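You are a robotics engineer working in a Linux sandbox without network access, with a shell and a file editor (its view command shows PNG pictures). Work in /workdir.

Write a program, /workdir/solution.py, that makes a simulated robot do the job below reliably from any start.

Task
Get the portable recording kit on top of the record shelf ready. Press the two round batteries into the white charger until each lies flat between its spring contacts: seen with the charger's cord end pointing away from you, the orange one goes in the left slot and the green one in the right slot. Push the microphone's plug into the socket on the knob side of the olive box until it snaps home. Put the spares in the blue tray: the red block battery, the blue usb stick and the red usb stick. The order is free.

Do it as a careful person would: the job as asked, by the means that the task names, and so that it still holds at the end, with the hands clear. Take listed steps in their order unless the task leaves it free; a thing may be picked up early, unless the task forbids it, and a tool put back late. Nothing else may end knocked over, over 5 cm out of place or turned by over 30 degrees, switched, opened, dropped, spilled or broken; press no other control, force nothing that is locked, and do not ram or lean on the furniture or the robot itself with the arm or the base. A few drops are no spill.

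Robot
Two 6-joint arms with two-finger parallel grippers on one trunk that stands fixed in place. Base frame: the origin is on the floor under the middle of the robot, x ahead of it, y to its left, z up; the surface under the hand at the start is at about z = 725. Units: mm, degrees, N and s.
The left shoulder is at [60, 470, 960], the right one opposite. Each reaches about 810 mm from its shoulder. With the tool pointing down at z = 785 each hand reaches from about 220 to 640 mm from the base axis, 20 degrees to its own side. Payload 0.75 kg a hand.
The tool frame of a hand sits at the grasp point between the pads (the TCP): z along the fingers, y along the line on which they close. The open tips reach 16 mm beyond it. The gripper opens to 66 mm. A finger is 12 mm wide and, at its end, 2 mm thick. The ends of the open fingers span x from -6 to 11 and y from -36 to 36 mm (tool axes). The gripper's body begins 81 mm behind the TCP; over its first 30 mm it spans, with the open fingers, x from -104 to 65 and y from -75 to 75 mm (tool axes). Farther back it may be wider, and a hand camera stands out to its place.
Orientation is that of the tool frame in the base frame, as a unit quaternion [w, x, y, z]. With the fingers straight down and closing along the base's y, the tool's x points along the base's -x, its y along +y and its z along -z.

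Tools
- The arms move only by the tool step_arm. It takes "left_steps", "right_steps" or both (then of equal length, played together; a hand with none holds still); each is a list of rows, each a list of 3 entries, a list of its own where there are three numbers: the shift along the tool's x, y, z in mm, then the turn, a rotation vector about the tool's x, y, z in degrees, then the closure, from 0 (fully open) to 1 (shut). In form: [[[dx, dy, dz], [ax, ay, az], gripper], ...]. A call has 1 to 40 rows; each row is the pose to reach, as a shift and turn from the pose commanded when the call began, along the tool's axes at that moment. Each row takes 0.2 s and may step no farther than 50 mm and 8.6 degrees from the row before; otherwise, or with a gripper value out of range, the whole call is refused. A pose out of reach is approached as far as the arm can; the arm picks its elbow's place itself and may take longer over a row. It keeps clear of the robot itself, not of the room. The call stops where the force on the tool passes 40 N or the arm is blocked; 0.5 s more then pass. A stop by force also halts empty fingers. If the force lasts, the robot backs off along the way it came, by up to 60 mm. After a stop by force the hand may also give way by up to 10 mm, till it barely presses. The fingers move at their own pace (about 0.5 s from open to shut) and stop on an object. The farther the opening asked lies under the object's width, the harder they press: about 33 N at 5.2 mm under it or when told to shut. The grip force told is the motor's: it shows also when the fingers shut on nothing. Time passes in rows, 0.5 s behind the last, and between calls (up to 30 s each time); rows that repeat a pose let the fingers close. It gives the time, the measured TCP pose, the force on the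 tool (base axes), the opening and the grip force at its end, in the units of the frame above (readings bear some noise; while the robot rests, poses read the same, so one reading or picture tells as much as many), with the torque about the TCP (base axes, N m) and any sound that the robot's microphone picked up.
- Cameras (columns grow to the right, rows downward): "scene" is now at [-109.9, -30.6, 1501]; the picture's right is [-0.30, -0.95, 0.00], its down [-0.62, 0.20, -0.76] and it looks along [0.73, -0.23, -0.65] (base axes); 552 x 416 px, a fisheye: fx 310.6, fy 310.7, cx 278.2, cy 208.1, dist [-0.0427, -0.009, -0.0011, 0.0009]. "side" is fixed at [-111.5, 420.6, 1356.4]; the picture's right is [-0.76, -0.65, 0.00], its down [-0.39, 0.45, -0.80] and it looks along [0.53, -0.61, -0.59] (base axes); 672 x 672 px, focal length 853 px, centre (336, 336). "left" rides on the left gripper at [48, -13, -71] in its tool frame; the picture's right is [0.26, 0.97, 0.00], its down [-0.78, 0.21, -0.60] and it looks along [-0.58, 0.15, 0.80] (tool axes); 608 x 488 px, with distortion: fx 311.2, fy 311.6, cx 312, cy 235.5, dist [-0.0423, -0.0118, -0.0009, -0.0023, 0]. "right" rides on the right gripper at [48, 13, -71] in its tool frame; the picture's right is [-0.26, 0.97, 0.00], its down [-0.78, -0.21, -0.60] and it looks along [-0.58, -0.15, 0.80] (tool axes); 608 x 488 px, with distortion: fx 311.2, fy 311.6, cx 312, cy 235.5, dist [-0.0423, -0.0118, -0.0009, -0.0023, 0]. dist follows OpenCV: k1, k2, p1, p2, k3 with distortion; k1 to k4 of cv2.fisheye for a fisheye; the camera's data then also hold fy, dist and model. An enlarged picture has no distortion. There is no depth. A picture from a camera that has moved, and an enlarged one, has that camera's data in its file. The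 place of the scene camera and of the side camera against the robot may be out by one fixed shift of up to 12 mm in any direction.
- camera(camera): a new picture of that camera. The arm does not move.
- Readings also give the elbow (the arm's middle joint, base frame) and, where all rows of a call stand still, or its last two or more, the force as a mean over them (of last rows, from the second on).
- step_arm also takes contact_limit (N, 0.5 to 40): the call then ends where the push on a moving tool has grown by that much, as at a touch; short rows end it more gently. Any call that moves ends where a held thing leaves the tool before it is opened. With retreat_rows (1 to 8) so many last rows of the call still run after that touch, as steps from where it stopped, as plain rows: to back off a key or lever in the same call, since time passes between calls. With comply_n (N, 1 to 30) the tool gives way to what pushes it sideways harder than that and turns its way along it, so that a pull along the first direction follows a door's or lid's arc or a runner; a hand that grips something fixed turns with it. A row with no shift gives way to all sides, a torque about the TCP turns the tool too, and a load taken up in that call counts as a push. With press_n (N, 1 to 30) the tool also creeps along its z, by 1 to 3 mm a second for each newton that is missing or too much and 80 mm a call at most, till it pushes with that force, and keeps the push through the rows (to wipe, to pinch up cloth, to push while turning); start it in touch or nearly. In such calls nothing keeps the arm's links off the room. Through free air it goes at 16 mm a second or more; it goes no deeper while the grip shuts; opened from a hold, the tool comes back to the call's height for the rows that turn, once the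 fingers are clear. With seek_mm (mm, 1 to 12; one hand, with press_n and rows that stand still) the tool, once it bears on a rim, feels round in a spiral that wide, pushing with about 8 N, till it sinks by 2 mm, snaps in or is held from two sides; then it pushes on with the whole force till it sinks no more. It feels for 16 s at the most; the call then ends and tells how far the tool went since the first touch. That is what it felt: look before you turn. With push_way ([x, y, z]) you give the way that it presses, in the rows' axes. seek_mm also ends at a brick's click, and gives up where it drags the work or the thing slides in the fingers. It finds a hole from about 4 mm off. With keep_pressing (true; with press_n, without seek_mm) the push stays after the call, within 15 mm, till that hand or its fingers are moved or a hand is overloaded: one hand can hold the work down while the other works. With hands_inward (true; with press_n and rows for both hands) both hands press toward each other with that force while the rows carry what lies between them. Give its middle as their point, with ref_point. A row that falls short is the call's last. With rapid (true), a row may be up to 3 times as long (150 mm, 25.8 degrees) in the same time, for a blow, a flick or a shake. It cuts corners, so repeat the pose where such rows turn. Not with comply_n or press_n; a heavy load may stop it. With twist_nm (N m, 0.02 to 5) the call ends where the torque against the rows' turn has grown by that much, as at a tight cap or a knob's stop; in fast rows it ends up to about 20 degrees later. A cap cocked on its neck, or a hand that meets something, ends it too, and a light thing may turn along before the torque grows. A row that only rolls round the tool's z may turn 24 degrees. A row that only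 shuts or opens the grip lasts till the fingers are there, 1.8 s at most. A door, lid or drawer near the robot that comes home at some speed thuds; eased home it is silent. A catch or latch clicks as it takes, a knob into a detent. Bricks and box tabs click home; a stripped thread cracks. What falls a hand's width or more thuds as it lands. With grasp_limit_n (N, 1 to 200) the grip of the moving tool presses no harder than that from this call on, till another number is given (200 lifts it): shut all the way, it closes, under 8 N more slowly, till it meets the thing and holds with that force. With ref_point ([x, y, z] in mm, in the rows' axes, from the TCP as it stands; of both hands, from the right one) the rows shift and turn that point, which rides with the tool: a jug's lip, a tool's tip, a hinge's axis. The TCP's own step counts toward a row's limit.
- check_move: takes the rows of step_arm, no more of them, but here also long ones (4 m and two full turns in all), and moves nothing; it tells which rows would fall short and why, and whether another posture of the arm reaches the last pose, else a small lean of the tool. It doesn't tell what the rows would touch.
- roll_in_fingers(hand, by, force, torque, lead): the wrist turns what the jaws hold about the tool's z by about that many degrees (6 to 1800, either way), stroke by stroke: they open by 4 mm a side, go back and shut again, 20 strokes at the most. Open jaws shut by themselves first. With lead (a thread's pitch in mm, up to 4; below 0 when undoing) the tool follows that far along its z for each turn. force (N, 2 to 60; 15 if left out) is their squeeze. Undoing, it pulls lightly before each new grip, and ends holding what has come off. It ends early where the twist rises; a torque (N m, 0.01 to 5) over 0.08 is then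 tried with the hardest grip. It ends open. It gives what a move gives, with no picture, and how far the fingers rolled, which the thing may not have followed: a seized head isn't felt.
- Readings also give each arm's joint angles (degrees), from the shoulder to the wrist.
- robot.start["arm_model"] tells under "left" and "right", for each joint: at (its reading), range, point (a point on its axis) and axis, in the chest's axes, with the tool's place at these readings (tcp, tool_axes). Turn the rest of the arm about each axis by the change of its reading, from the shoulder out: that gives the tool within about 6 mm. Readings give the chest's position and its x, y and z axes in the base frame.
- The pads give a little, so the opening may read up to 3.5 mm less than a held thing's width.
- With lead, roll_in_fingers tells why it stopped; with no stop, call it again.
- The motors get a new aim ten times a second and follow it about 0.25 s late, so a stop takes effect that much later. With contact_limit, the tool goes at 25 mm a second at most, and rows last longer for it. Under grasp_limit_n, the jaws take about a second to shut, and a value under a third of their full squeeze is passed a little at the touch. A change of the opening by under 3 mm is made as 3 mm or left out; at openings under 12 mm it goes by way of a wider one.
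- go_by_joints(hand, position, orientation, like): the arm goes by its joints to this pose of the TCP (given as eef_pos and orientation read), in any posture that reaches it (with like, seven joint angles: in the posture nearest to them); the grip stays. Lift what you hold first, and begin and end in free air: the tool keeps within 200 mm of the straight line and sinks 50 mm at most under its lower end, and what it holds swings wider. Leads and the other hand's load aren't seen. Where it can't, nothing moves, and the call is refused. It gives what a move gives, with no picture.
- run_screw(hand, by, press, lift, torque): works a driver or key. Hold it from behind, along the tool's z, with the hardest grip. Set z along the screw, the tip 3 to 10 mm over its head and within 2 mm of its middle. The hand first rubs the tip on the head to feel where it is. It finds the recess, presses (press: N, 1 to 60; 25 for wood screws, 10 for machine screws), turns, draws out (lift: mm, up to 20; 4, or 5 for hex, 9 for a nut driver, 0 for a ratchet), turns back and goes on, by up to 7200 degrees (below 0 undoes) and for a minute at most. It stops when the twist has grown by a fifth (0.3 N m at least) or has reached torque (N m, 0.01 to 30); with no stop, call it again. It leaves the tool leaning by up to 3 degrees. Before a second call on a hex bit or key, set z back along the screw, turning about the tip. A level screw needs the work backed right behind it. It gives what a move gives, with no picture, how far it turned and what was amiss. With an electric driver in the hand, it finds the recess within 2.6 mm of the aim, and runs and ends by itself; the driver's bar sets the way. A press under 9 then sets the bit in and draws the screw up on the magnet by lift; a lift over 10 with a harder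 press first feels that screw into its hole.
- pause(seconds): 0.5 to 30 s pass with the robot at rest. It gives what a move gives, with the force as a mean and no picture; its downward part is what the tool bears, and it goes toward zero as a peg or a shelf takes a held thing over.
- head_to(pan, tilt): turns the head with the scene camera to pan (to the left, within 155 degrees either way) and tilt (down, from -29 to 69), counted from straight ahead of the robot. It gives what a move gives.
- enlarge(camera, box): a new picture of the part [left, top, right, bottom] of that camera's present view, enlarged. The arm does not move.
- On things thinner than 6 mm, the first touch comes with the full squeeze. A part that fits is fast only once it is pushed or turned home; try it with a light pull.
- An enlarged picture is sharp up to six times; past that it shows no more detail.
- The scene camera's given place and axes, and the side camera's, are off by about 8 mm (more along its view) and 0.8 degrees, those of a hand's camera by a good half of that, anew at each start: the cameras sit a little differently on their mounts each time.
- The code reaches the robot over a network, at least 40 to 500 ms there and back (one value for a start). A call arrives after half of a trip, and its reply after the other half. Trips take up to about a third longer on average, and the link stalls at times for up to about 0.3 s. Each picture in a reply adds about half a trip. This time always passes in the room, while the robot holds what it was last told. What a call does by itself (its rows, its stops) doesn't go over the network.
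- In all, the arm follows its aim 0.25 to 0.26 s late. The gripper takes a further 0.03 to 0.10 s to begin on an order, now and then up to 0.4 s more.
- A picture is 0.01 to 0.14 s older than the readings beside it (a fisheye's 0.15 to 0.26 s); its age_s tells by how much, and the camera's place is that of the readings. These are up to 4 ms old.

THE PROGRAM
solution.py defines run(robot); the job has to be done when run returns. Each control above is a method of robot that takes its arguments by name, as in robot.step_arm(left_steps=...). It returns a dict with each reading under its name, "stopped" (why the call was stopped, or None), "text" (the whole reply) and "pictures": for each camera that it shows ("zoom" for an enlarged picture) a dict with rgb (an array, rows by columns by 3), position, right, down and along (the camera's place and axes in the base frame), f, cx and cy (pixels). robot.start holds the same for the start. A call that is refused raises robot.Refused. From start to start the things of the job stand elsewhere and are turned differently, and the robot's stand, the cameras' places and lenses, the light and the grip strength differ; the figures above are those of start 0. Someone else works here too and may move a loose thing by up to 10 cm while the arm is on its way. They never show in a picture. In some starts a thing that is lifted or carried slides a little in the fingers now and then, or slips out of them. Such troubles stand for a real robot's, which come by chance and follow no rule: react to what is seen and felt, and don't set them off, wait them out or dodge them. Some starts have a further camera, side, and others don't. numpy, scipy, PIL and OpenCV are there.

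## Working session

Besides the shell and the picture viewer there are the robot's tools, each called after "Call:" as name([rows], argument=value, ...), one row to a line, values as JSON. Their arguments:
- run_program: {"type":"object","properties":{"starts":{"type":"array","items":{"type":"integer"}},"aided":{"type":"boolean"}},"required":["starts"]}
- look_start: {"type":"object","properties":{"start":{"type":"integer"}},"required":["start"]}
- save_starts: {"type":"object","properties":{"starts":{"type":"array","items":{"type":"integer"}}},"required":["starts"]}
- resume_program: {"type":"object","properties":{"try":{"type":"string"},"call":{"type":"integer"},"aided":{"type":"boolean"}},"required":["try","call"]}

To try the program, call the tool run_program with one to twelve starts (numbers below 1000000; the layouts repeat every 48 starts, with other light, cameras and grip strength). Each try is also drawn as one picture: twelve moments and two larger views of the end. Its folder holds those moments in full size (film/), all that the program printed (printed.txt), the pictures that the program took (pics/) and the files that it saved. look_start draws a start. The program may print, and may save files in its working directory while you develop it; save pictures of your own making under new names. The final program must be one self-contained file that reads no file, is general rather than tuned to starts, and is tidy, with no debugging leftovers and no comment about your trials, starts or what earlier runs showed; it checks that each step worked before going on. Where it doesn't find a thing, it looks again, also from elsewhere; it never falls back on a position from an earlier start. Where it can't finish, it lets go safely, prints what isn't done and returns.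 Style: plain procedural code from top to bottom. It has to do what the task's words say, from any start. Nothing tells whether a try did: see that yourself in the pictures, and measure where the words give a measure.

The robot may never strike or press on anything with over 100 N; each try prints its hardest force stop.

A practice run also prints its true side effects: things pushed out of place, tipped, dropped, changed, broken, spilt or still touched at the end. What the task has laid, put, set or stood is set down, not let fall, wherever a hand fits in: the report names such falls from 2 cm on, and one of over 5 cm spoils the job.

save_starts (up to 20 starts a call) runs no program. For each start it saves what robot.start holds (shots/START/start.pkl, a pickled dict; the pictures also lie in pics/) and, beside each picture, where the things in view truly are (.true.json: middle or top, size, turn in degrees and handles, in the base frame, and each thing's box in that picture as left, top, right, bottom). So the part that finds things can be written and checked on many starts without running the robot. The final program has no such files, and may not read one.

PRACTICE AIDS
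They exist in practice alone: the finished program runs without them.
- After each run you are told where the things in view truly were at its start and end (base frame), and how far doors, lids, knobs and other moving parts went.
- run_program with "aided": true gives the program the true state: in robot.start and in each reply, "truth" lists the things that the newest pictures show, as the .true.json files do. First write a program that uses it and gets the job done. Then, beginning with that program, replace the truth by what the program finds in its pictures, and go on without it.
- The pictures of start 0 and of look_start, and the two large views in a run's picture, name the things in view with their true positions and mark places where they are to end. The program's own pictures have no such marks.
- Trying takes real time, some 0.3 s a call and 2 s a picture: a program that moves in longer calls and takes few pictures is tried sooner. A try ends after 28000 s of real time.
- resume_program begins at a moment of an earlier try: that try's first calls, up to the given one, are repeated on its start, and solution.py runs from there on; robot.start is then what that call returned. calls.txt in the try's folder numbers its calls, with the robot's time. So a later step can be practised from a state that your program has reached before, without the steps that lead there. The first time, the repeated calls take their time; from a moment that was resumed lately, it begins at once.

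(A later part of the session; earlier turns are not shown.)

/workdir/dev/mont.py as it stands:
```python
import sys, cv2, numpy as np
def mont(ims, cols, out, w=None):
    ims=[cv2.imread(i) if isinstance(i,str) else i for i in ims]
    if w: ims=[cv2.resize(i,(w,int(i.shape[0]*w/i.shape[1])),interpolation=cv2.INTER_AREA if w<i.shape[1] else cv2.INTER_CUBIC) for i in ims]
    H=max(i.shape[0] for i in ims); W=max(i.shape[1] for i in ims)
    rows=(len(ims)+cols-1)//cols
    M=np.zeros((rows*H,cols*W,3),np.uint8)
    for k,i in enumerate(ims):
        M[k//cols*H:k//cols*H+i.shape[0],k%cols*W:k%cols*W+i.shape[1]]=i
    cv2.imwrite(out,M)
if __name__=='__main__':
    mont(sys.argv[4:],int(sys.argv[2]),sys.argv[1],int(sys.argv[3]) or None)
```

View /workdir/view/a.png

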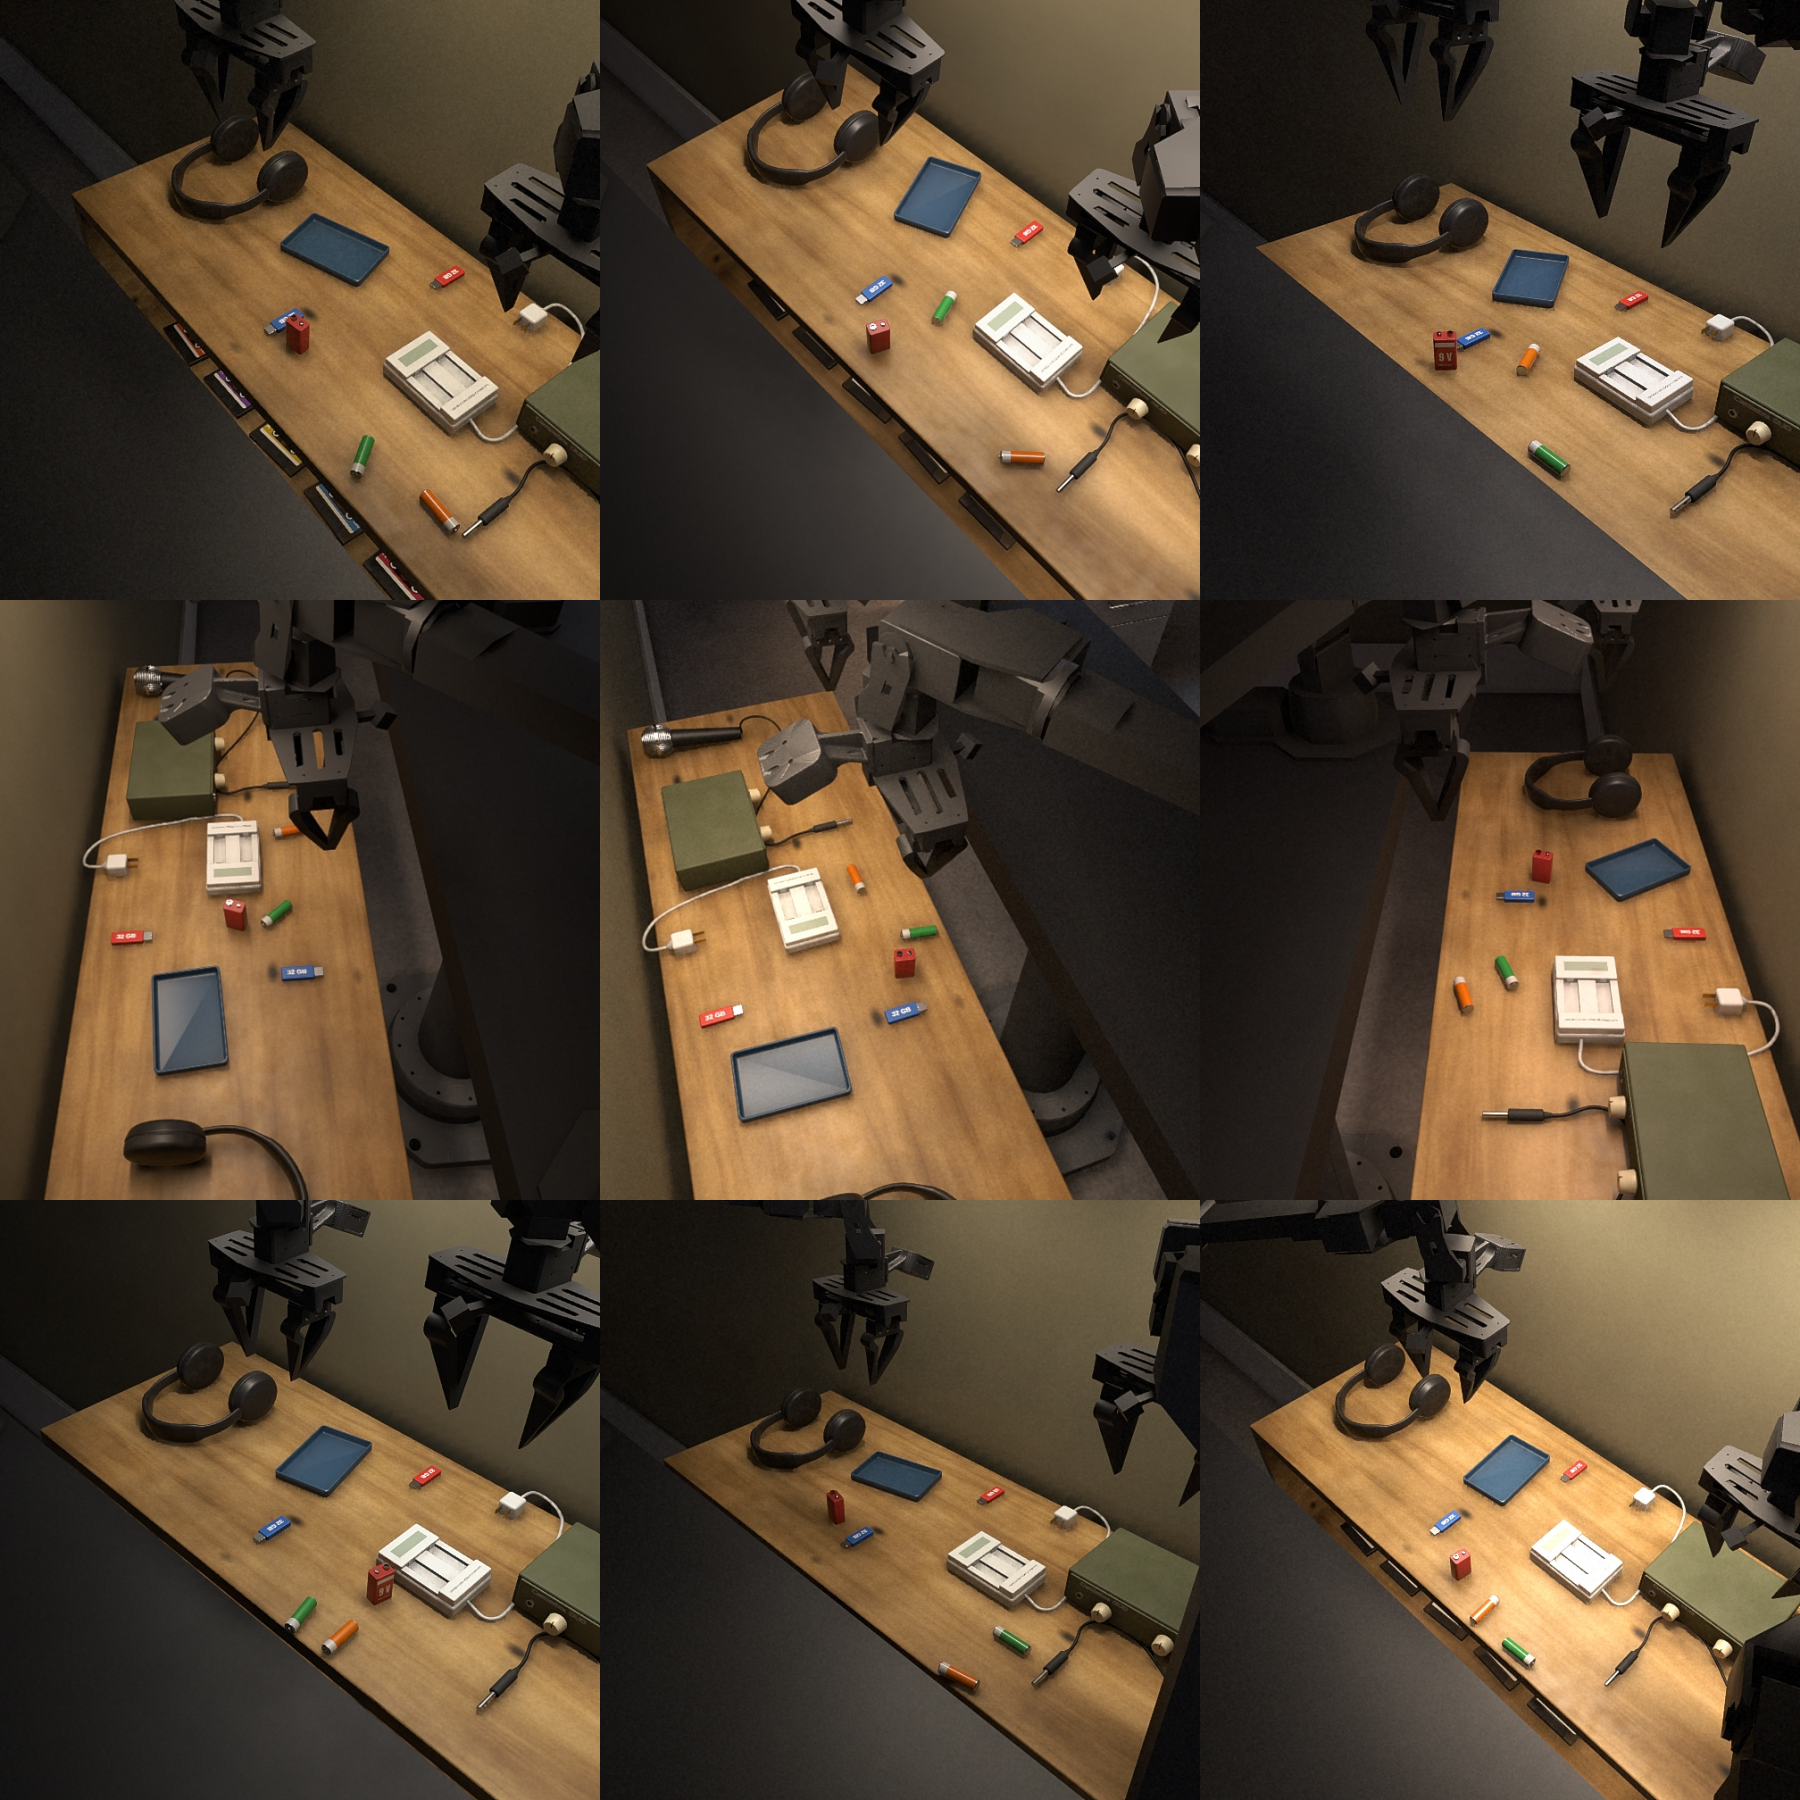

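```bash
cd /workdir; cat > dev/err0.py <<'E'
import json,pickle,numpy as np,cv2
from scipy.spatial.transform import Rotation as Rot
from scipy.optimize import least_squares
np.set_printoptions(precision=1,suppress=True,linewidth=200)
def proj(p,X,R,c):
    Y=(X-c)@R
    K=np.array([[p['f'],0,p['cx']],[0,p.get('fy',p['f']),p['cy']],[0,0,1]])
    return cv2.projectPoints(Y.reshape(-1,1,3),np.zeros(3),np.zeros(3),K,np.array(p['dist'],float))[0].reshape(-1,2)
def corners(t):
    s=np.array(t['size'])/2
    if t.get('tilt')==90: s=np.array([s[0],s[2],s[1]])
    C=np.array([[a,b,c] for a in(-1,1) for b in(-1,1) for c in (-1,1)])*s
    return C@Rot.from_euler('z',t['yaw'],degrees=True).as_matrix().T+t['centre']
for s in range(20):
    st=pickle.load(open(f'shots/{s}/start.pkl','rb'))
    for h in ['left','right']:
        p=st['pictures'][h]
        T=[t for t in json.load(open(f'shots/{s}/pics/000_{h}.true.json'))['things'] if 'box' in t and 'size' in t and t['box'][0]>2 and t['box'][1]>2 and t['box'][2]<605 and t['name'] in('rechargeable battery','usb stick','block battery','blue battery tray','battery charger','olive audio interface')]
        if len(T)<4: continue
        R0=np.c_[p['right'],p['down'],p['along']]
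        def f(x):
            R=Rot.from_rotvec(x[:3],degrees=True).as_matrix()@R0
            r=[]
            for t in T:
                u=proj(p,corners(t),R,p['position']+x[3:])
                b=np.r_[u.min(0),u.max(0)]-t['box']
                r+=[(b[0]+b[2])/2,(b[1]+b[3])/2]
            return np.r_[r,x[3:]/10]
        o=least_squares(f,np.zeros(6),loss='soft_l1')
        print(s,h,len(T),o.x,np.sqrt(np.mean(o.fun**2)).round(1),p['f'],p['cx'],p['cy'],p['rgb'].shape, list(st['pictures']))
E
python3 dev/err0.py; python3 dev/mont.py view/a.png 3 0 shots/{1,2,3}/pics/000_left.png shots/{1,2,3}/pics/000_right.png
```

```text
0 left 6 [ 2.5 -2.  -3.5 -7.4 -5.1 -4.5] 2.3 311.2 312.0 235.5 (488, 608, 3) ['scene', 'right', 'left', 'side']
0 right 6 [-0.2  0.5  4.  -4.8  1.1  5.3] 1.2 311.2 312.0 235.5 (488, 608, 3) ['scene', 'right', 'left', 'side']
1 left 5 [ -3.7  -2.    4.9   1.4   6.5 -12. ] 2.1 311.2 312.0 235.5 (488, 608, 3) ['scene', 'right', 'left', 'side']
2 left 5 [ 0.8 -1.5  3.5  5.6 12.4 -9.4] 1.3 311.2 312.0 235.5 (488, 608, 3) ['scene', 'right', 'left', 'side']
3 left 7 [-1.2  1.8  0.2 -4.9  3.5 -1. ] 1.0 311.2 312.0 235.5 (488, 608, 3) ['scene', 'right', 'left', 'side']
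3 right 4 [  1.2  -1.5  -3.6 -36.8  11.8   9.4] 2.6 311.2 312.0 235.5 (488, 608, 3) ['scene', 'right', 'left', 'side']
4 left 7 [ 2.8  2.8 -1.7  9.4  4.5  0.7] 3.2 311.2 312.0 235.5 (488, 608, 3) ['scene', 'right', 'left', 'side']
4 right 5 [-3.2 -0.7  0.  -3.7  7.5  3.5] 2.4 311.2 312.0 235.5 (488, 608, 3) ['scene', 'right', 'left', 'side']
5 left 6 [-3.2 -0.3 -1.  -6.   1.2 -1.3] 1.7 311.2 312.0 235.5 (488, 608, 3) ['scene', 'right', 'left', 'side']
6 right 8 [  0.8  -2.4  -0.8  -6.   -1.2 -11.3] 6.1 311.2 312.0 235.5 (488, 608, 3) ['scene', 'right', 'left', 'side']
7 left 5 [-3.1  0.7 -0.4  0.1 11.3  2.6] 2.4 311.2 312.0 235.5 (488, 608, 3) ['scene', 'right', 'left', 'side']
9 left 4 [-1.9 -0.4  3.3 -4.   3.9  1.6] 0.8 311.2 312.0 235.5 (488, 608, 3) ['scene', 'right', 'left', 'side']
10 left 6 [  2.2  -6.2  -1.8  -7.5  -4.5 -10.3] 2.0 311.2 312.0 235.5 (488, 608, 3) ['scene', 'right', 'left', 'side']
10 right 4 [ 3.4  0.6  1.1 -4.7 -6.8  2.1] 4.5 311.2 312.0 235.5 (488, 608, 3) ['scene', 'right', 'left', 'side']
11 left 5 [ -2.7  -2.9   0.8   2.8   7.1 -11.3] 4.1 311.2 312.0 235.5 (488, 608, 3) ['scene', 'right', 'left', 'side']
12 left 4 [ -7.7  -2.2   0.7   1.1  29.3 -18.3] 1.5 311.2 312.0 235.5 (488, 608, 3) ['scene', 'right', 'left', 'side']
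12 right 4 [ 1.1  3.3  0.3 -2.8 -4.9 15.3] 0.6 311.2 312.0 235.5 (488, 608, 3) ['scene', 'right', 'left', 'side']
13 left 4 [ 1.6 -0.3 -4.3  8.6 16.1 -2.4] 1.1 311.2 312.0 235.5 (488, 608, 3) ['scene', 'right', 'left', 'side']
14 left 6 [-3.3  1.5  1.1 -3.8  8.3 -2.4] 4.7 311.2 312.0 235.5 (488, 608, 3) ['scene', 'right', 'left', 'side']
14 right 4 [-1.3  0.2  0.4 11.8 -2.7 -7.7] 2.9 311.2 312.0 235.5 (488, 608, 3) ['scene', 'right', 'left', 'side']
15 left 4 [ 1.1  0.   1.4 12.   7.2 -4.6] 1.0 311.2 312.0 235.5 (488, 608, 3) ['scene', 'right', 'left', 'side']
16 left 5 [ -4.3   0.4  -1.2 -11.2   2.9   5.2] 1.2 311.2 312.0 235.5 (488, 608, 3) ['scene', 'right', 'left', 'side']
17 left 5 [-1.2  0.5 -0.6  6.4 14.6  4.2] 5.6 311.2 312.0 235.5 (488, 608, 3) ['scene', 'right', 'left', 'side']
18 left 6 [-2.3  1.7  0.3 -1.9  7.9  2.8] 3.4 311.2 312.0 235.5 (488, 608, 3) ['scene', 'right', 'left', 'side']
18 right 8 [  2.    2.1   0.6  -4.2 -16.2  -1.2] 7.7 311.2 312.0 235.5 (488, 608, 3) ['scene', 'right', 'left', 'side']
```

View /workdir/view/a.png

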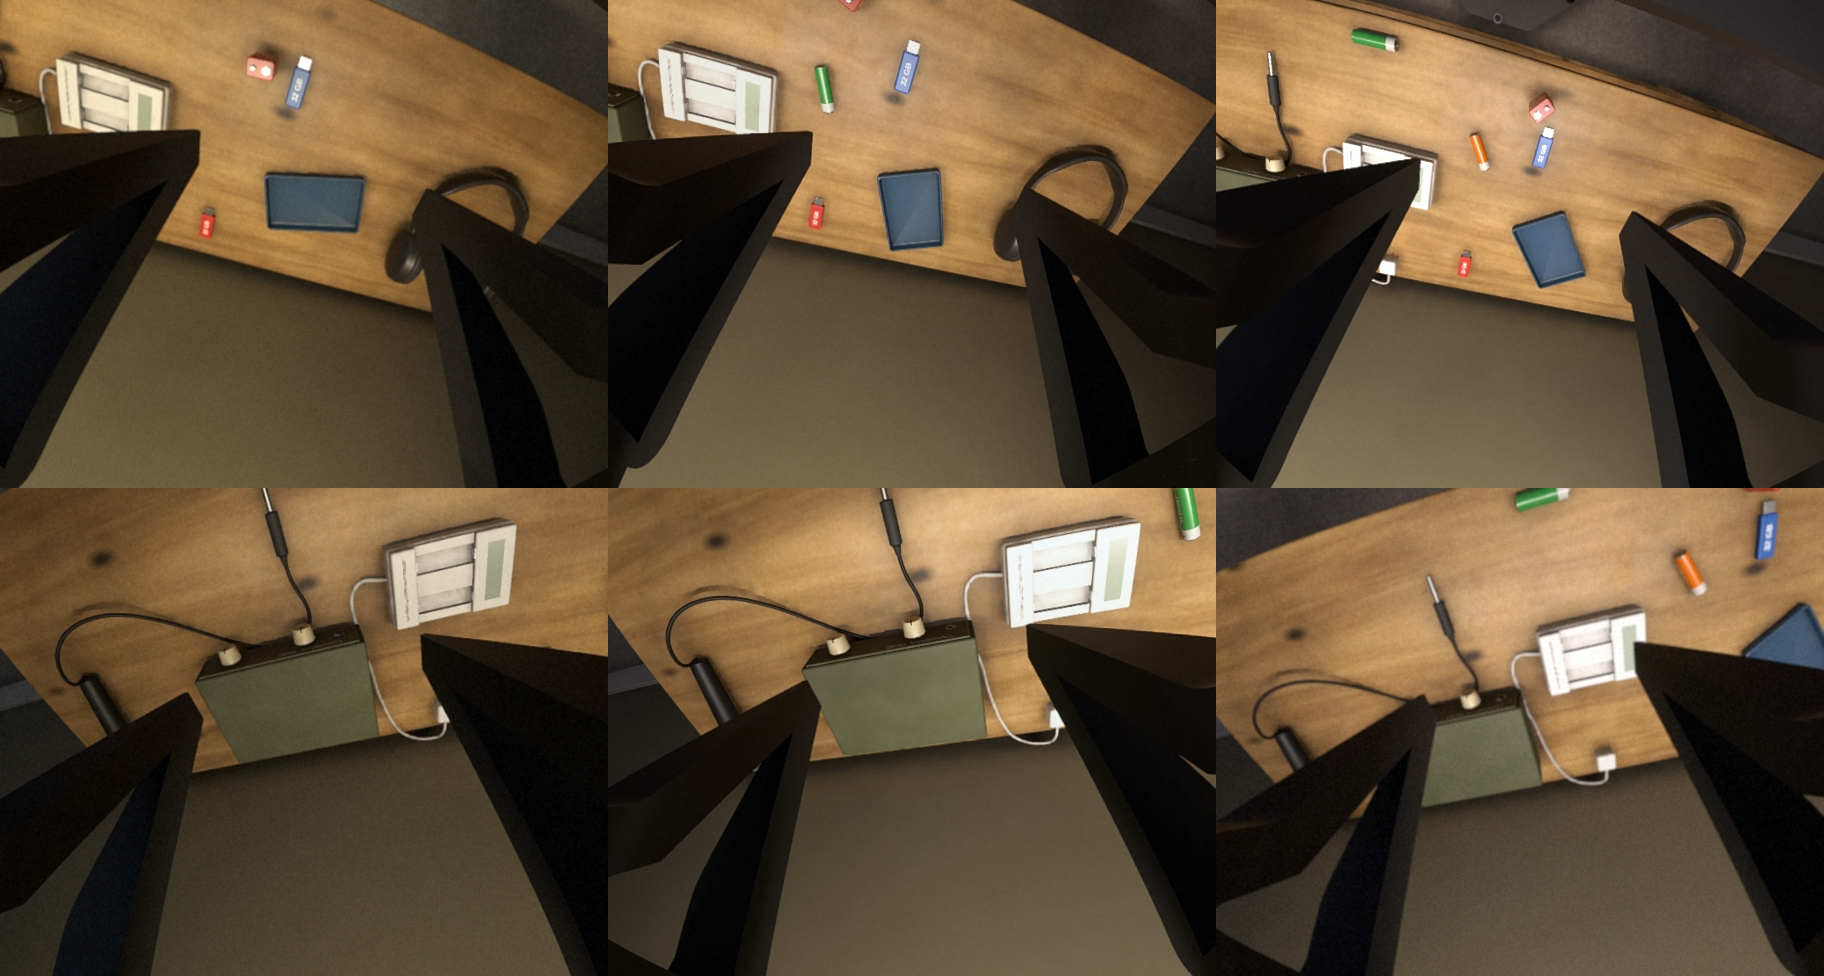

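```bash
cd /workdir; cat > devlib.py <<'E'
import numpy as np, pickle, os
from scipy.spatial.transform import Rotation as Rot
np.set_printoptions(precision=2,suppress=True,linewidth=200)
S={}
LOG=[]
def init(robot):
    S['robot']=robot; S['r']=robot.start
    S['grip']={'left':0.,'right':0.}
    LOG.append(('start',robot.start))
def pose(h,r=None):
    r=r or S['r']
    q=r[h+'_orientation']
    return np.array(r[h+'_eef_pos']),Rot.from_quat([q[1],q[2],q[3],q[0]]).as_matrix()
def down(yaw=0,pitch=0,roll=0):
    return Rot.from_euler('ZYX',[yaw,pitch,roll],degrees=True).as_matrix()@np.diag([-1.,1,-1])
def call(name,tag='',**k):
    r=getattr(S['robot'],name)(**k)
    if 'left_eef_pos' in r: S['r']=r
    LOG.append((tag or name,r))
    return r
def move(h,p,R,grip=None,step=25,tag='',hold=0,**k):
    p0,R0=pose(h)
    if grip is not None: S['grip'][h]=grip
    d=R0.T@(np.array(p,float)-p0); a=Rot.from_matrix(R0.T@R).as_rotvec(degrees=True)
    n=int(max(1,np.ceil(np.linalg.norm(d)/step),np.ceil(np.linalg.norm(a)/7)))
    rows=[[(d*i/n).tolist(),(a*i/n).tolist(),S['grip'][h]] for i in range(1,n+1)]
    rows+=rows[-1:]*hold
    r=call('step_arm',tag,**{h+'_steps':rows},**k)
    p1,R1=pose(h)
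    print('move',tag,h,np.array(p),'err',p1-p,Rot.from_matrix(R1@R.T).as_rotvec(degrees=True),'F',r[h+'_wrist_force'],'gap',r[h+'_finger_gap'],r['stopped'],'t',r['t'],list(r.get('pictures',{})))
    return r
def save():
    pickle.dump(LOG,open('log.pkl','wb'))
E
cat > solution.py <<'E'
import sys
sys.path.insert(0,'/workdir')
from devlib import *
def run(robot):
    init(robot)
    print(os.getcwd())
    r=move('left',[330,300,1000],down())
    print(r['text'])
    r=move('right',[400,-50,830],down(0,20))
    r=move('right',[400,-50,830],down(0,20))
    r=call('camera',camera='right'); print(r['text'],list(r))
    r=call('enlarge',camera='right',box=[150,50,450,290]); print(r['text'],{k:v for k,v in r['pictures']['zoom'].items() if k!='rgb'},r['pictures']['zoom']['rgb'].shape)
    r=move('right',[370,-50,830],down(0,0))
    r=call('camera',camera='right')
    r=move('right',[390,-164,800],down(0,0))
    r=move('right',[390,-164,770],down(0,-20))
    r=call('camera',camera='right')
    r=call('enlarge',camera='right',box=[150,50,450,290])
    r=move('right',[390,-164,850],down(0,0))
    r=move('right',[400,-20,850],down(-90,0))
    r=move('right',[430,0,800],down(-90,0))
    r=call('camera',camera='right')
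    r=call('enlarge',camera='right',box=[150,50,450,290])
    r=call('camera',camera='side')
    save()
E
```

```text
(no output)
```

Call:
run_program(starts=[0], aided=true)

```text
start 0: the program ran to its end; ended at 20 s after 17 calls; force stops 0; side effects: none; picture: runs/003_start0/film.png
truly, at the start (base frame, mm): rechargeable battery middle [361.0, -87.0, 732.0], turned 101.0 degrees; first charger slot top [449.0, -57.0, 743.0], turned 90.0 degrees; rechargeable battery middle [301.0, -62.0, 732.0], turned 154.0 degrees; second charger slot top [411.0, -57.0, 743.0], turned 90.0 degrees; usb stick middle [351.0, 140.0, 729.0], turned 90.0 degrees; blue battery tray middle [451.0, 119.0, 732.0], turned -109.0 degrees; usb stick middle [571.0, 70.0, 729.0], turned 90.0 degrees; block battery middle [293.0, 178.0, 749.0], turned -24.0 degrees; microphone plug middle [358.0, -200.0, 731.0], turned 90.0 degrees; interface input socket middle [457.0, -164.0, 748.0], turned -90.0 degrees; battery charger middle [430.0, -50.0, 739.0], turned 180.0 degrees; interface gain knob middle [449.0, -200.0, 748.0], turned to 135.0 degrees (shut 0.0, open 270.0); interface volume knob middle [449.0, -280.0, 753.0], turned to 135.0 degrees (shut 0.0, open 270.0); olive audio interface middle [520.0, -230.0, 751.0], turned -90.0 degrees; microphone cord middle [419.0, -322.0, 742.0]; charger mains cord middle [542.0, -115.0, 729.0]
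truly, at the end (base frame, mm): rechargeable battery middle [361.0, -87.0, 732.0], turned 101.0 degrees; first charger slot top [449.0, -57.0, 743.0], turned 90.0 degrees; rechargeable battery middle [301.0, -62.0, 732.0], turned 154.0 degrees; second charger slot top [411.0, -57.0, 743.0], turned 90.0 degrees; usb stick middle [351.0, 140.0, 729.0], turned 90.0 degrees; blue battery tray middle [451.0, 119.0, 732.0], turned -109.0 degrees; usb stick middle [571.0, 70.0, 729.0], turned 90.0 degrees; block battery middle [293.0, 178.0, 749.0], turned -24.0 degrees; microphone plug middle [358.0, -200.0, 731.0], turned 90.0 degrees; interface input socket middle [457.0, -164.0, 748.0], turned -90.0 degrees; battery charger middle [430.0, -50.0, 739.0], turned 180.0 degrees; charger mains cord middle [542.0, -115.0, 729.0]; charger mains plug middle [594.0, -50.0, 736.0], turned 90.0 degrees; interface gain knob middle [449.0, -200.0, 748.0], turned to 135.0 degrees (shut 0.0, open 270.0); olive audio interface middle [520.0, -230.0, 751.0], turned -90.0 degrees; interface volume knob middle [449.0, -280.0, 753.0], turned to 135.0 degrees (shut 0.0, open 270.0)
truly, parts that move: interface gain knob turns from 0 (shut) to 270 (open) degrees: 135 at the start, 135 to 135 on the way, 135 at the end; interface volume knob turns from 0 (shut) to 270 (open) degrees: 135 at the start, 135 to 135 on the way, 135 at the end
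/workdir/runs/003_start0
move  left [ 330  300 1000] err [ 1.2  0.3 -4.8] [0.34 0.92 0.11] F [13.4, -8.4, 3.7] gap 65.9 None t 2.1 []
t: 2.1
left_eef_pos: [331.2, 300.3, 995.2]
left_orientation: [-0.008, -0.001, 1.0, 0.003]
left_wrist_force: [13.4, -8.4, 3.7]
left_moment: [0.25, 0.25, 0.02]
left_finger_gap: 65.9
left_gripper_force: 0.0
left_joint angles: [32.0, -5.3, 0.0, 108.7, 0.1, 77.7, 32.0]
left_elbow: [87.1, 453.0, 1264.0]
right_eef_pos: [329.3, -131.1, 1044.0]
right_orientation: [-0.003, 0.0, 1.0, -0.005]
right_wrist_force: [-3.9, -4.8, -4.3]
right_moment: [0.33, -0.17, 0.04]
right_finger_gap: 65.9
right_gripper_force: 0.0
right_joint angles: [51.6, 15.1, 0.0, 73.2, 0.0, 92.5, 51.5]
right_elbow: [144.1, -363.9, 1234.0]
left joints allow a turn about the tool's z of: [200.0, -140.0]
chest position: [0.1, -0.1, 959.8]
chest axes: [[1.0, 0.0, 0.0], [0.0, 1.0, 0.0], [0.0, 0.0, 1.0]]
head pan, tilt: [-17.5, 40.5]
move  right [400 -50 830] err [1.7 1.4 3.5] [ 0.04 -0.19  0.23] F [-21.9, -22.4, 0.8] gap 65.9 None t 5.0 []
move  right [400 -50 830] err [ 0.1  0.2 -3.9] [-0.23  0.15  0.04] F [9.0, 9.7, 2.9] gap 65.9 None t 6.0 []
taken ['stopped', 'text', 'taken', 'truth', 'pictures']
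1.97 times; it has an f, cx and cy of its own {'position': array([378.5, -37. , 909.1]), 'right': array([ 0.24,  0.97, -0.09]), 'down': array([ 0.93, -0.2 ,  0.3 ]), 'along': array([ 0.27, -0.16, -0.95]), 'f': 612.1, 'cx': 327.3, 'cy': 376.4, 'age_s': 0.047} (486, 608, 3)
move  right [370 -50 830] err [ -1.7  -3.3 -13.7] [-0.92  1.38 -0.23] F [12.3, 17.8, -4.7] gap 65.9 None t 8.0 []
move  right [ 390 -164  800] err [-0.8  0.8  2.4] [ 0.34 -0.11 -0.23] F [12.8, 12.1, -6.7] gap 65.9 None t 10.2 []
move  right [ 390 -164  770] err [ 3.7 -0.2  5.4] [ 0.27 -0.28 -0.19] F [7.9, 7.9, -4.0] gap 65.9 None t 11.5 []
move  right [ 390 -164  850] err [-4.7 -0.4 -6.4] [-0.46 -0.11  0.57] F [-1.4, 0.0, -8.8] gap 65.9 None t 13.5 []
move  right [400 -20 850] err [ 4.2  0.5 16.9] [ 1.3  -1.13 -0.16] F [-16.9, -20.8, -1.8] gap 65.9 None t 17.0 []
move  right [430   0 800] err [ 0.   2.2 -0.6] [-0.32  0.16 -0.  ] F [-17.5, -21.4, 1.2] gap 65.9 None t 18.4 []
```

```bash
cd /workdir; ls runs/003_start0 runs/003_start0/pics; cat runs/003_start0/calls.txt | cut -c1-200; python3 dev/mont.py view/a.png 3 0 $(ls runs/003_start0/pics/*.png | grep -v 000_)
```

```text
runs/003_start0:
calls.txt
film
film.png
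log.pkl
pics
printed.txt
solution.py

runs/003_start0/pics:
000_left.json
000_left.png
000_right.json
000_right.png
000_scene.json
000_scene.png
000_side.json
000_side.png
005_right.json
005_right.png
006_zoom.json
006_zoom.png
008_right.json
008_right.png
012_right.json
012_right.png
013_zoom.json
013_zoom.png
018_right.json
018_right.png
019_zoom.json
019_zoom.png
020_side.json
020_side.png
1 2.1 s step_arm
2 5.0 s step_arm
3 6.0 s step_arm
4 6.2 s camera
5 6.5 s enlarge
6 8.0 s step_arm
7 8.2 s camera
8 10.2 s step_arm
9 11.5 s step_arm
10 11.7 s camera
11 12.0 s enlarge
12 13.5 s step_arm
13 17.0 s step_arm
14 18.4 s step_arm
15 18.6 s camera
16 19.0 s enlarge
17 19.3 s camera
```

View /workdir/view/a.png

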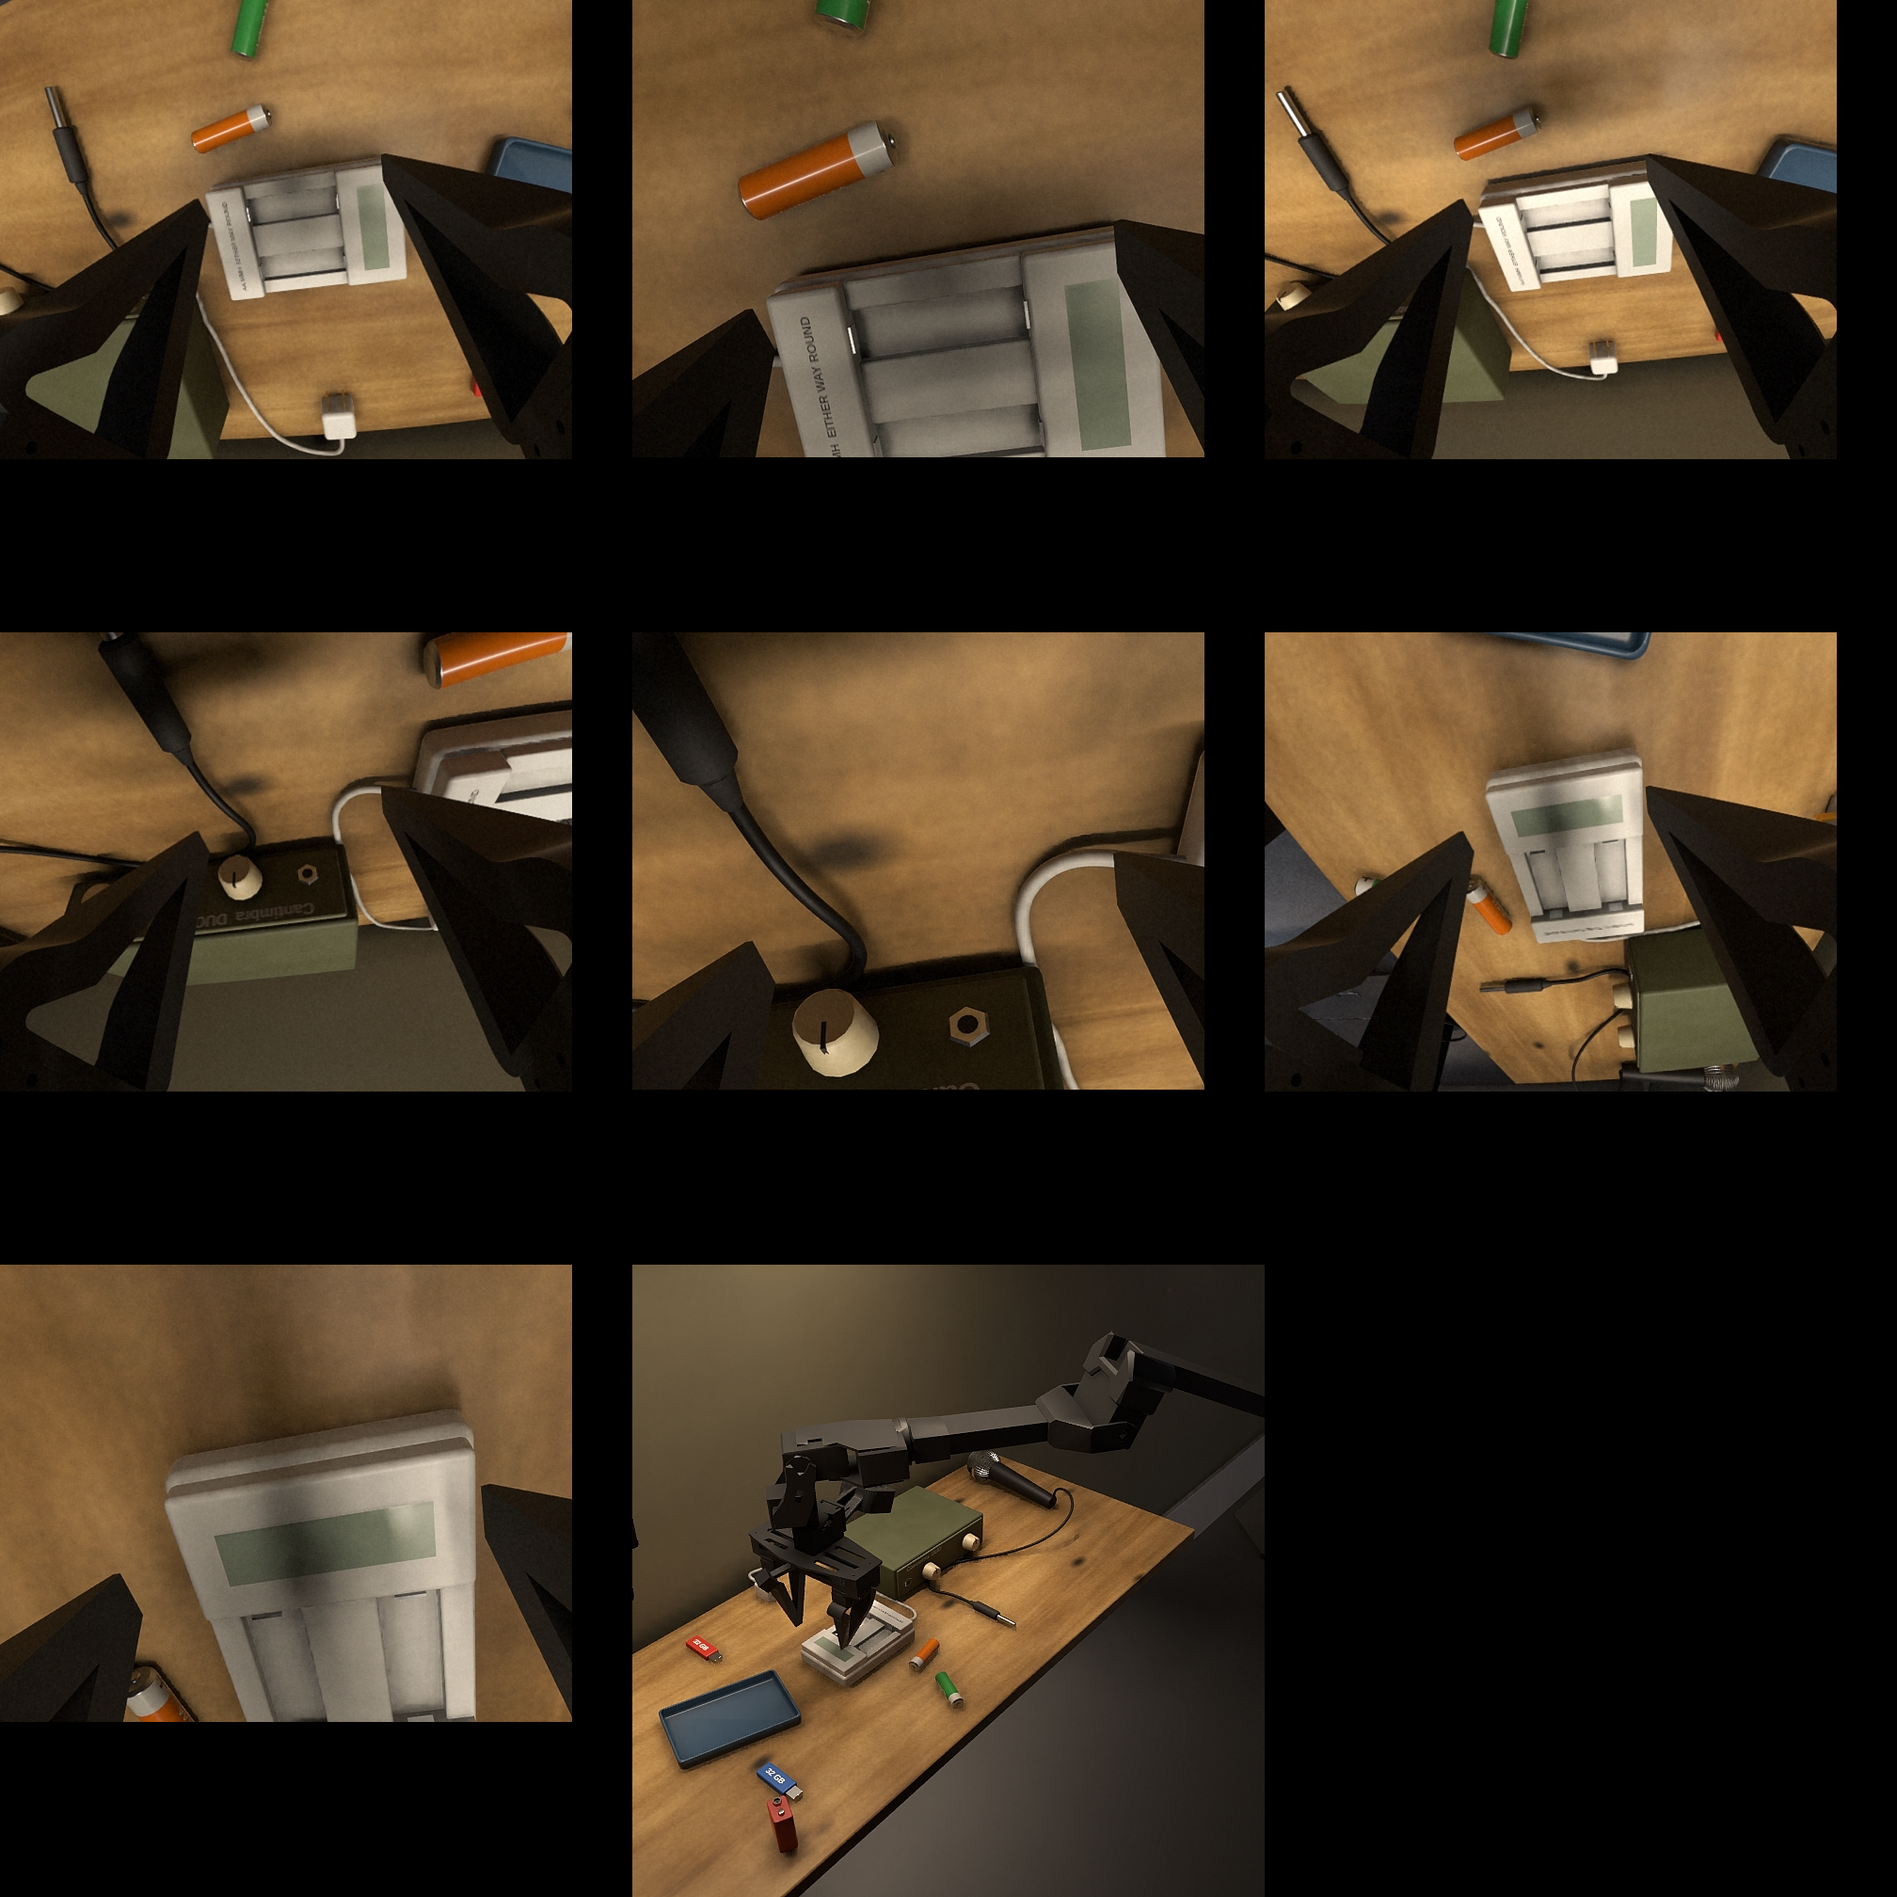

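```bash
cd /workdir; cat > dev/kin.py <<'E'
import numpy as np, cv2
from scipy.spatial.transform import Rotation as Rot
J=[0,1,3,4,5,6]
def rv(v): return cv2.Rodrigues(np.asarray(v,float))[0]
def lg(R): return Rot.from_matrix(R).as_rotvec()
def model(st,h):
    m=st['arm_model'][h]
    C=np.array(st['chest axes']).T; c=np.array(st['chest position'])
    ax=np.array(m['axis'])[J]@C.T; ax/=np.linalg.norm(ax,axis=1)[:,None]
    return dict(at=np.array(m['at'])[J],pt=np.array(m['point'])[J]@C.T+c,ax=ax,tcp=C@m['tcp']+c,R=Rot.from_matrix(C@np.array(m['tool_axes']).T).as_matrix(),rng=np.array(m['range'])[J])
def fk(m,q,jac=False):
    R=np.eye(3);t=np.zeros(3);A=[];P=[]
    for i in range(6):
        A.append(R@m['ax'][i]);P.append(R@m['pt'][i]+t)
        Q=rv(m['ax'][i]*np.radians(q[i]-m['at'][i]))
        t=t+R@(m['pt'][i]-Q@m['pt'][i]);R=R@Q
    p=R@m['tcp']+t
    if jac:
        A=np.array(A);P=np.array(P)
        return p,R@m['R'],np.r_[np.cross(A,p-P).T,A.T],A,P
    return p,R@m['R']
def ik(m,p,R,q0):
    q=np.array(q0,float)
    for it in range(60):
        p1,R1,Jm,_,_=fk(m,q,True)
        e=np.r_[p-p1,lg(R@R1.T)*200];Jm=Jm*np.array([1,1,1,200,200,200])[:,None]
        if np.abs(e).max()<0.005: break
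        d=np.degrees(np.linalg.solve(Jm.T@Jm+np.eye(6)*4,Jm.T@e))
        q=np.clip(q+d*min(1,20/np.abs(d).max()),m['rng'][:,0],m['rng'][:,1])
    return q,np.abs(e).max()
def pose(r,h):
    q=r[h+'_orientation']
    return np.array(r[h+'_eef_pos']),Rot.from_quat([q[1],q[2],q[3],q[0]]).as_matrix()
def jq(r,h): return np.array(r[h+'_joint angles'])[J]
def down(yaw=0,pitch=0,roll=0):
    return Rot.from_euler('ZYX',[yaw,pitch,roll],degrees=True).as_matrix()@np.diag([-1.,1,-1])
E
cat > dev/t1.py <<'E'
import pickle,sys
from kin import *
np.set_printoptions(precision=2,suppress=True,linewidth=200)
L=pickle.load(open('runs/003_start0/log.pkl','rb'))
st=L[0][1]; m=model(st,'right')
print(np.linalg.norm(np.diff(np.r_[m['pt'],[m['tcp']]],axis=0),axis=1))
for tag,r in L:
    if 'right_eef_pos' in r:
        p,R=fk(m,jq(r,'right')); p1,R1=pose(r,'right')
        print(jq(r,'right'),p-p1,np.degrees(lg(R@R1.T)))
print(L[5][1]['truth'])
E
python3 dev/t1.py | cut -c1-600
```

```text
[ 48.   305.89 200.03 100.04 104.71  95.01]
[51.5 15.  73.2  0.  92.5 51.5] [ 0.2  -0.36  0.13] [ 0.04  0.04 -0.04]
[51.6 15.1 73.2  0.  92.5 51.5] [-0.3   0.12 -0.82] [-0.04  0.1   0.06]
[45.9 60.2 36.8 14.2 97.  45.6] [-0.52  0.25 -0.6 ] [-0.03  0.05  0.03]
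[45.8 60.3 38.  14.2 96.  45.5] [ 0.62 -0.24 -0.21] [ 0.01 -0.08 -0.03]
[53.3 43.4 70.4  0.6 67.8 53.2] [ 0.13 -0.06 -0.11] [-0.02 -0.03  0.05]
[42.9 32.  95.   0.2 52.7 42.9] [ 0.37 -0.1   0.01] [-0.01 -0.05  0.06]
[ 49.1  30.8 107.6 -29.8  31.3  73.6] [ 0.08  0.36 -0.09] [ 0.12 -0.   -0.03]
[43.4 27.4 93.8 -0.4 59.1 42.9] [0.15 0.2  0.03] [0.01 0.05 0.09]
[ 52.7  48.7  50.3  -0.1  79.3 142.8] [-0.28  0.12 -0.36] [-0.04  0.02  0.03]
[ 52.   68.6  24.3  -0.1  87.4 141.9] [-0.44 -0.03 -0.43] [-0.01 -0.06  0.06]
[{'name': 'rechargeable battery', 'centre': [361.0, -87.0, 732.0], 'size': [50.0, 14.0, 14.0], 'yaw': 101.0, 'tilt': 0, 'foot_top_z': [725.0, 739.0]}, {'name': 'first charger slot', 'top': [449.0, -57.0, 743.0], 'size': [53.0, 17.0], 'yaw': 90.0}, {'name': 'rechargeable battery', 'centre': [301.0, -62.0, 732.0], 'size': [50.0, 14.0, 14.0], 'yaw': 154.0, 'tilt': 0, 'foot_top_z': [725.0, 739.0]}, {'name': 'second charger slot', 'top': [411.0, -57.0, 743.0], 'size': [53.0, 17.0], 'yaw': 90.0}, {'name': 'usb stick', 'centre': [351.0, 140.0, 729.0], 'size': [18.0, 8.0, 42.0], 'yaw': 90.0, 'tilt': 9
```

```bash
cd /workdir; cat > devlib.py <<'E'
import numpy as np, pickle, os, sys
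sys.path.insert(0,'/workdir/dev')
from kin import *
import kin
np.set_printoptions(precision=2,suppress=True,linewidth=200)
S={}
LOG=[]
def init(robot):
    S['robot']=robot; S['r']=robot.start
    S['grip']={'left':0.,'right':0.}
    S['cmd']={h:pose(robot.start,h) for h in('left','right')}
    S['m']={h:model(robot.start,h) for h in('left','right')}
    LOG.append(('start',robot.start,dict(S['cmd'])))
def call(name,tag='',**k):
    r=getattr(S['robot'],name)(**k)
    if 'left_eef_pos' in r: S['r']=r
    LOG.append((tag or name,r,dict(S['cmd'])))
    return r
def goto(h,p,R):
    q=Rot.from_matrix(R).as_quat()
    S['cmd'][h]=(np.array(p,float),R)
    return call('go_by_joints',hand=h,position=[float(x) for x in p],orientation=[q[3],q[0],q[1],q[2]])
def move(h,p,R,grip=None,step=25,tag='',hold=0,quiet=False,**k):
    p0,R0=S['cmd'][h]
    if grip is not None: S['grip'][h]=grip
    d=R0.T@(np.array(p,float)-p0); a=Rot.from_matrix(R0.T@R).as_rotvec(degrees=True)
    n=int(max(1,np.ceil(np.linalg.norm(d)/step),np.ceil(np.linalg.norm(a)/7)))
    rows=[[(d*i/n).tolist(),(a*i/n).tolist(),S['grip'][h]] for i in range(1,n+1)]
    rows+=rows[-1:]*hold
    S['cmd'][h]=(np.array(p,float),R)
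    r=call('step_arm',tag,**{h+'_steps':rows},**k)
    p1,R1=pose(r,h)
    if not quiet or r['stopped']: print('move',tag,h,np.array(p),'err',p1-p,Rot.from_matrix(R1@R.T).as_rotvec(degrees=True),'F',r[h+'_wrist_force'],'gap',r[h+'_finger_gap'],r['stopped'],'t',r['t'])
    return r
def save():
    pickle.dump(LOG,open('log.pkl','wb'))
E
cat > solution.py <<'E'
import sys
sys.path.insert(0,'/workdir')
from devlib import *
def run(robot):
    init(robot)
    rng=np.random.default_rng(1)
    ch=[np.array(t['centre']) for t in robot.start['truth'] if t['name']=='battery charger'][0]
    for h,sg in(('right',-1),('left',1)):
        o='left' if h=='right' else 'right'
        goto(o,[300,-sg*400,1000],down())
        goto(h,[330,sg*130,950],down())
        m=S['m'][h]
        P=[]
        while len(P)<22:
            yaw=rng.uniform(-100,150)*-sg
            R=rv(np.radians(np.r_[rng.uniform(-22,22,2),0]))@down(yaw)
            along=R@np.array([-.62,sg*.15,.77])
            tgt=ch+np.r_[rng.uniform(-40,40,2),0]+(0 if h=='right' else np.array([-20,50,0]))
            c=tgt-along*rng.uniform(170,330)
            p=c-R@np.array([48,-sg*13,-71])
            body=np.array([[x,y,z] for x in(-130,70) for y in(-80,80) for z in(-81,-200)])@R.T+p
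            if p[2]<805 or body[:,2].min()<830 or body[:,0].max()>590 or p[0]<200: continue
            q,e=ik(m,p,R,np.r_[m['at'][:5],m['at'][5]+sg*yaw*-1*-1])
            if e>0.1 or q[2]<28 or q[4]<25 or q[4]>115 or abs(q[5])>165: continue
            P.append((yaw,p,R))
        P.sort(key=lambda a:a[0])
        for yaw,p,R in P:
            move(h,p,R,quiet=True)
            call('camera',camera=h,tag='cal')
        move(h,[350,sg*100,900],down(-sg*60),quiet=True)
        move(h,[380,sg*100,850],down(),quiet=True)
        for g in(0,.25,.5,.75,1):
            move(h,*S['cmd'][h],grip=g,hold=3,quiet=True)
            call('camera',camera=h,tag='fing')
        if h=='right':
            for ax in range(3):
                for d in(2,2,2,2,2,5,-2,-2,-2,-2,-2,-2,-2,-2,-5,-5):
                    p,R=S['cmd'][h]
                    move(h,p+np.eye(3)[ax]*d,R,quiet=True,tag='small')
        move(h,*S['cmd'][h],grip=0,quiet=True)
    save()
E
```

```text
(no output)
```

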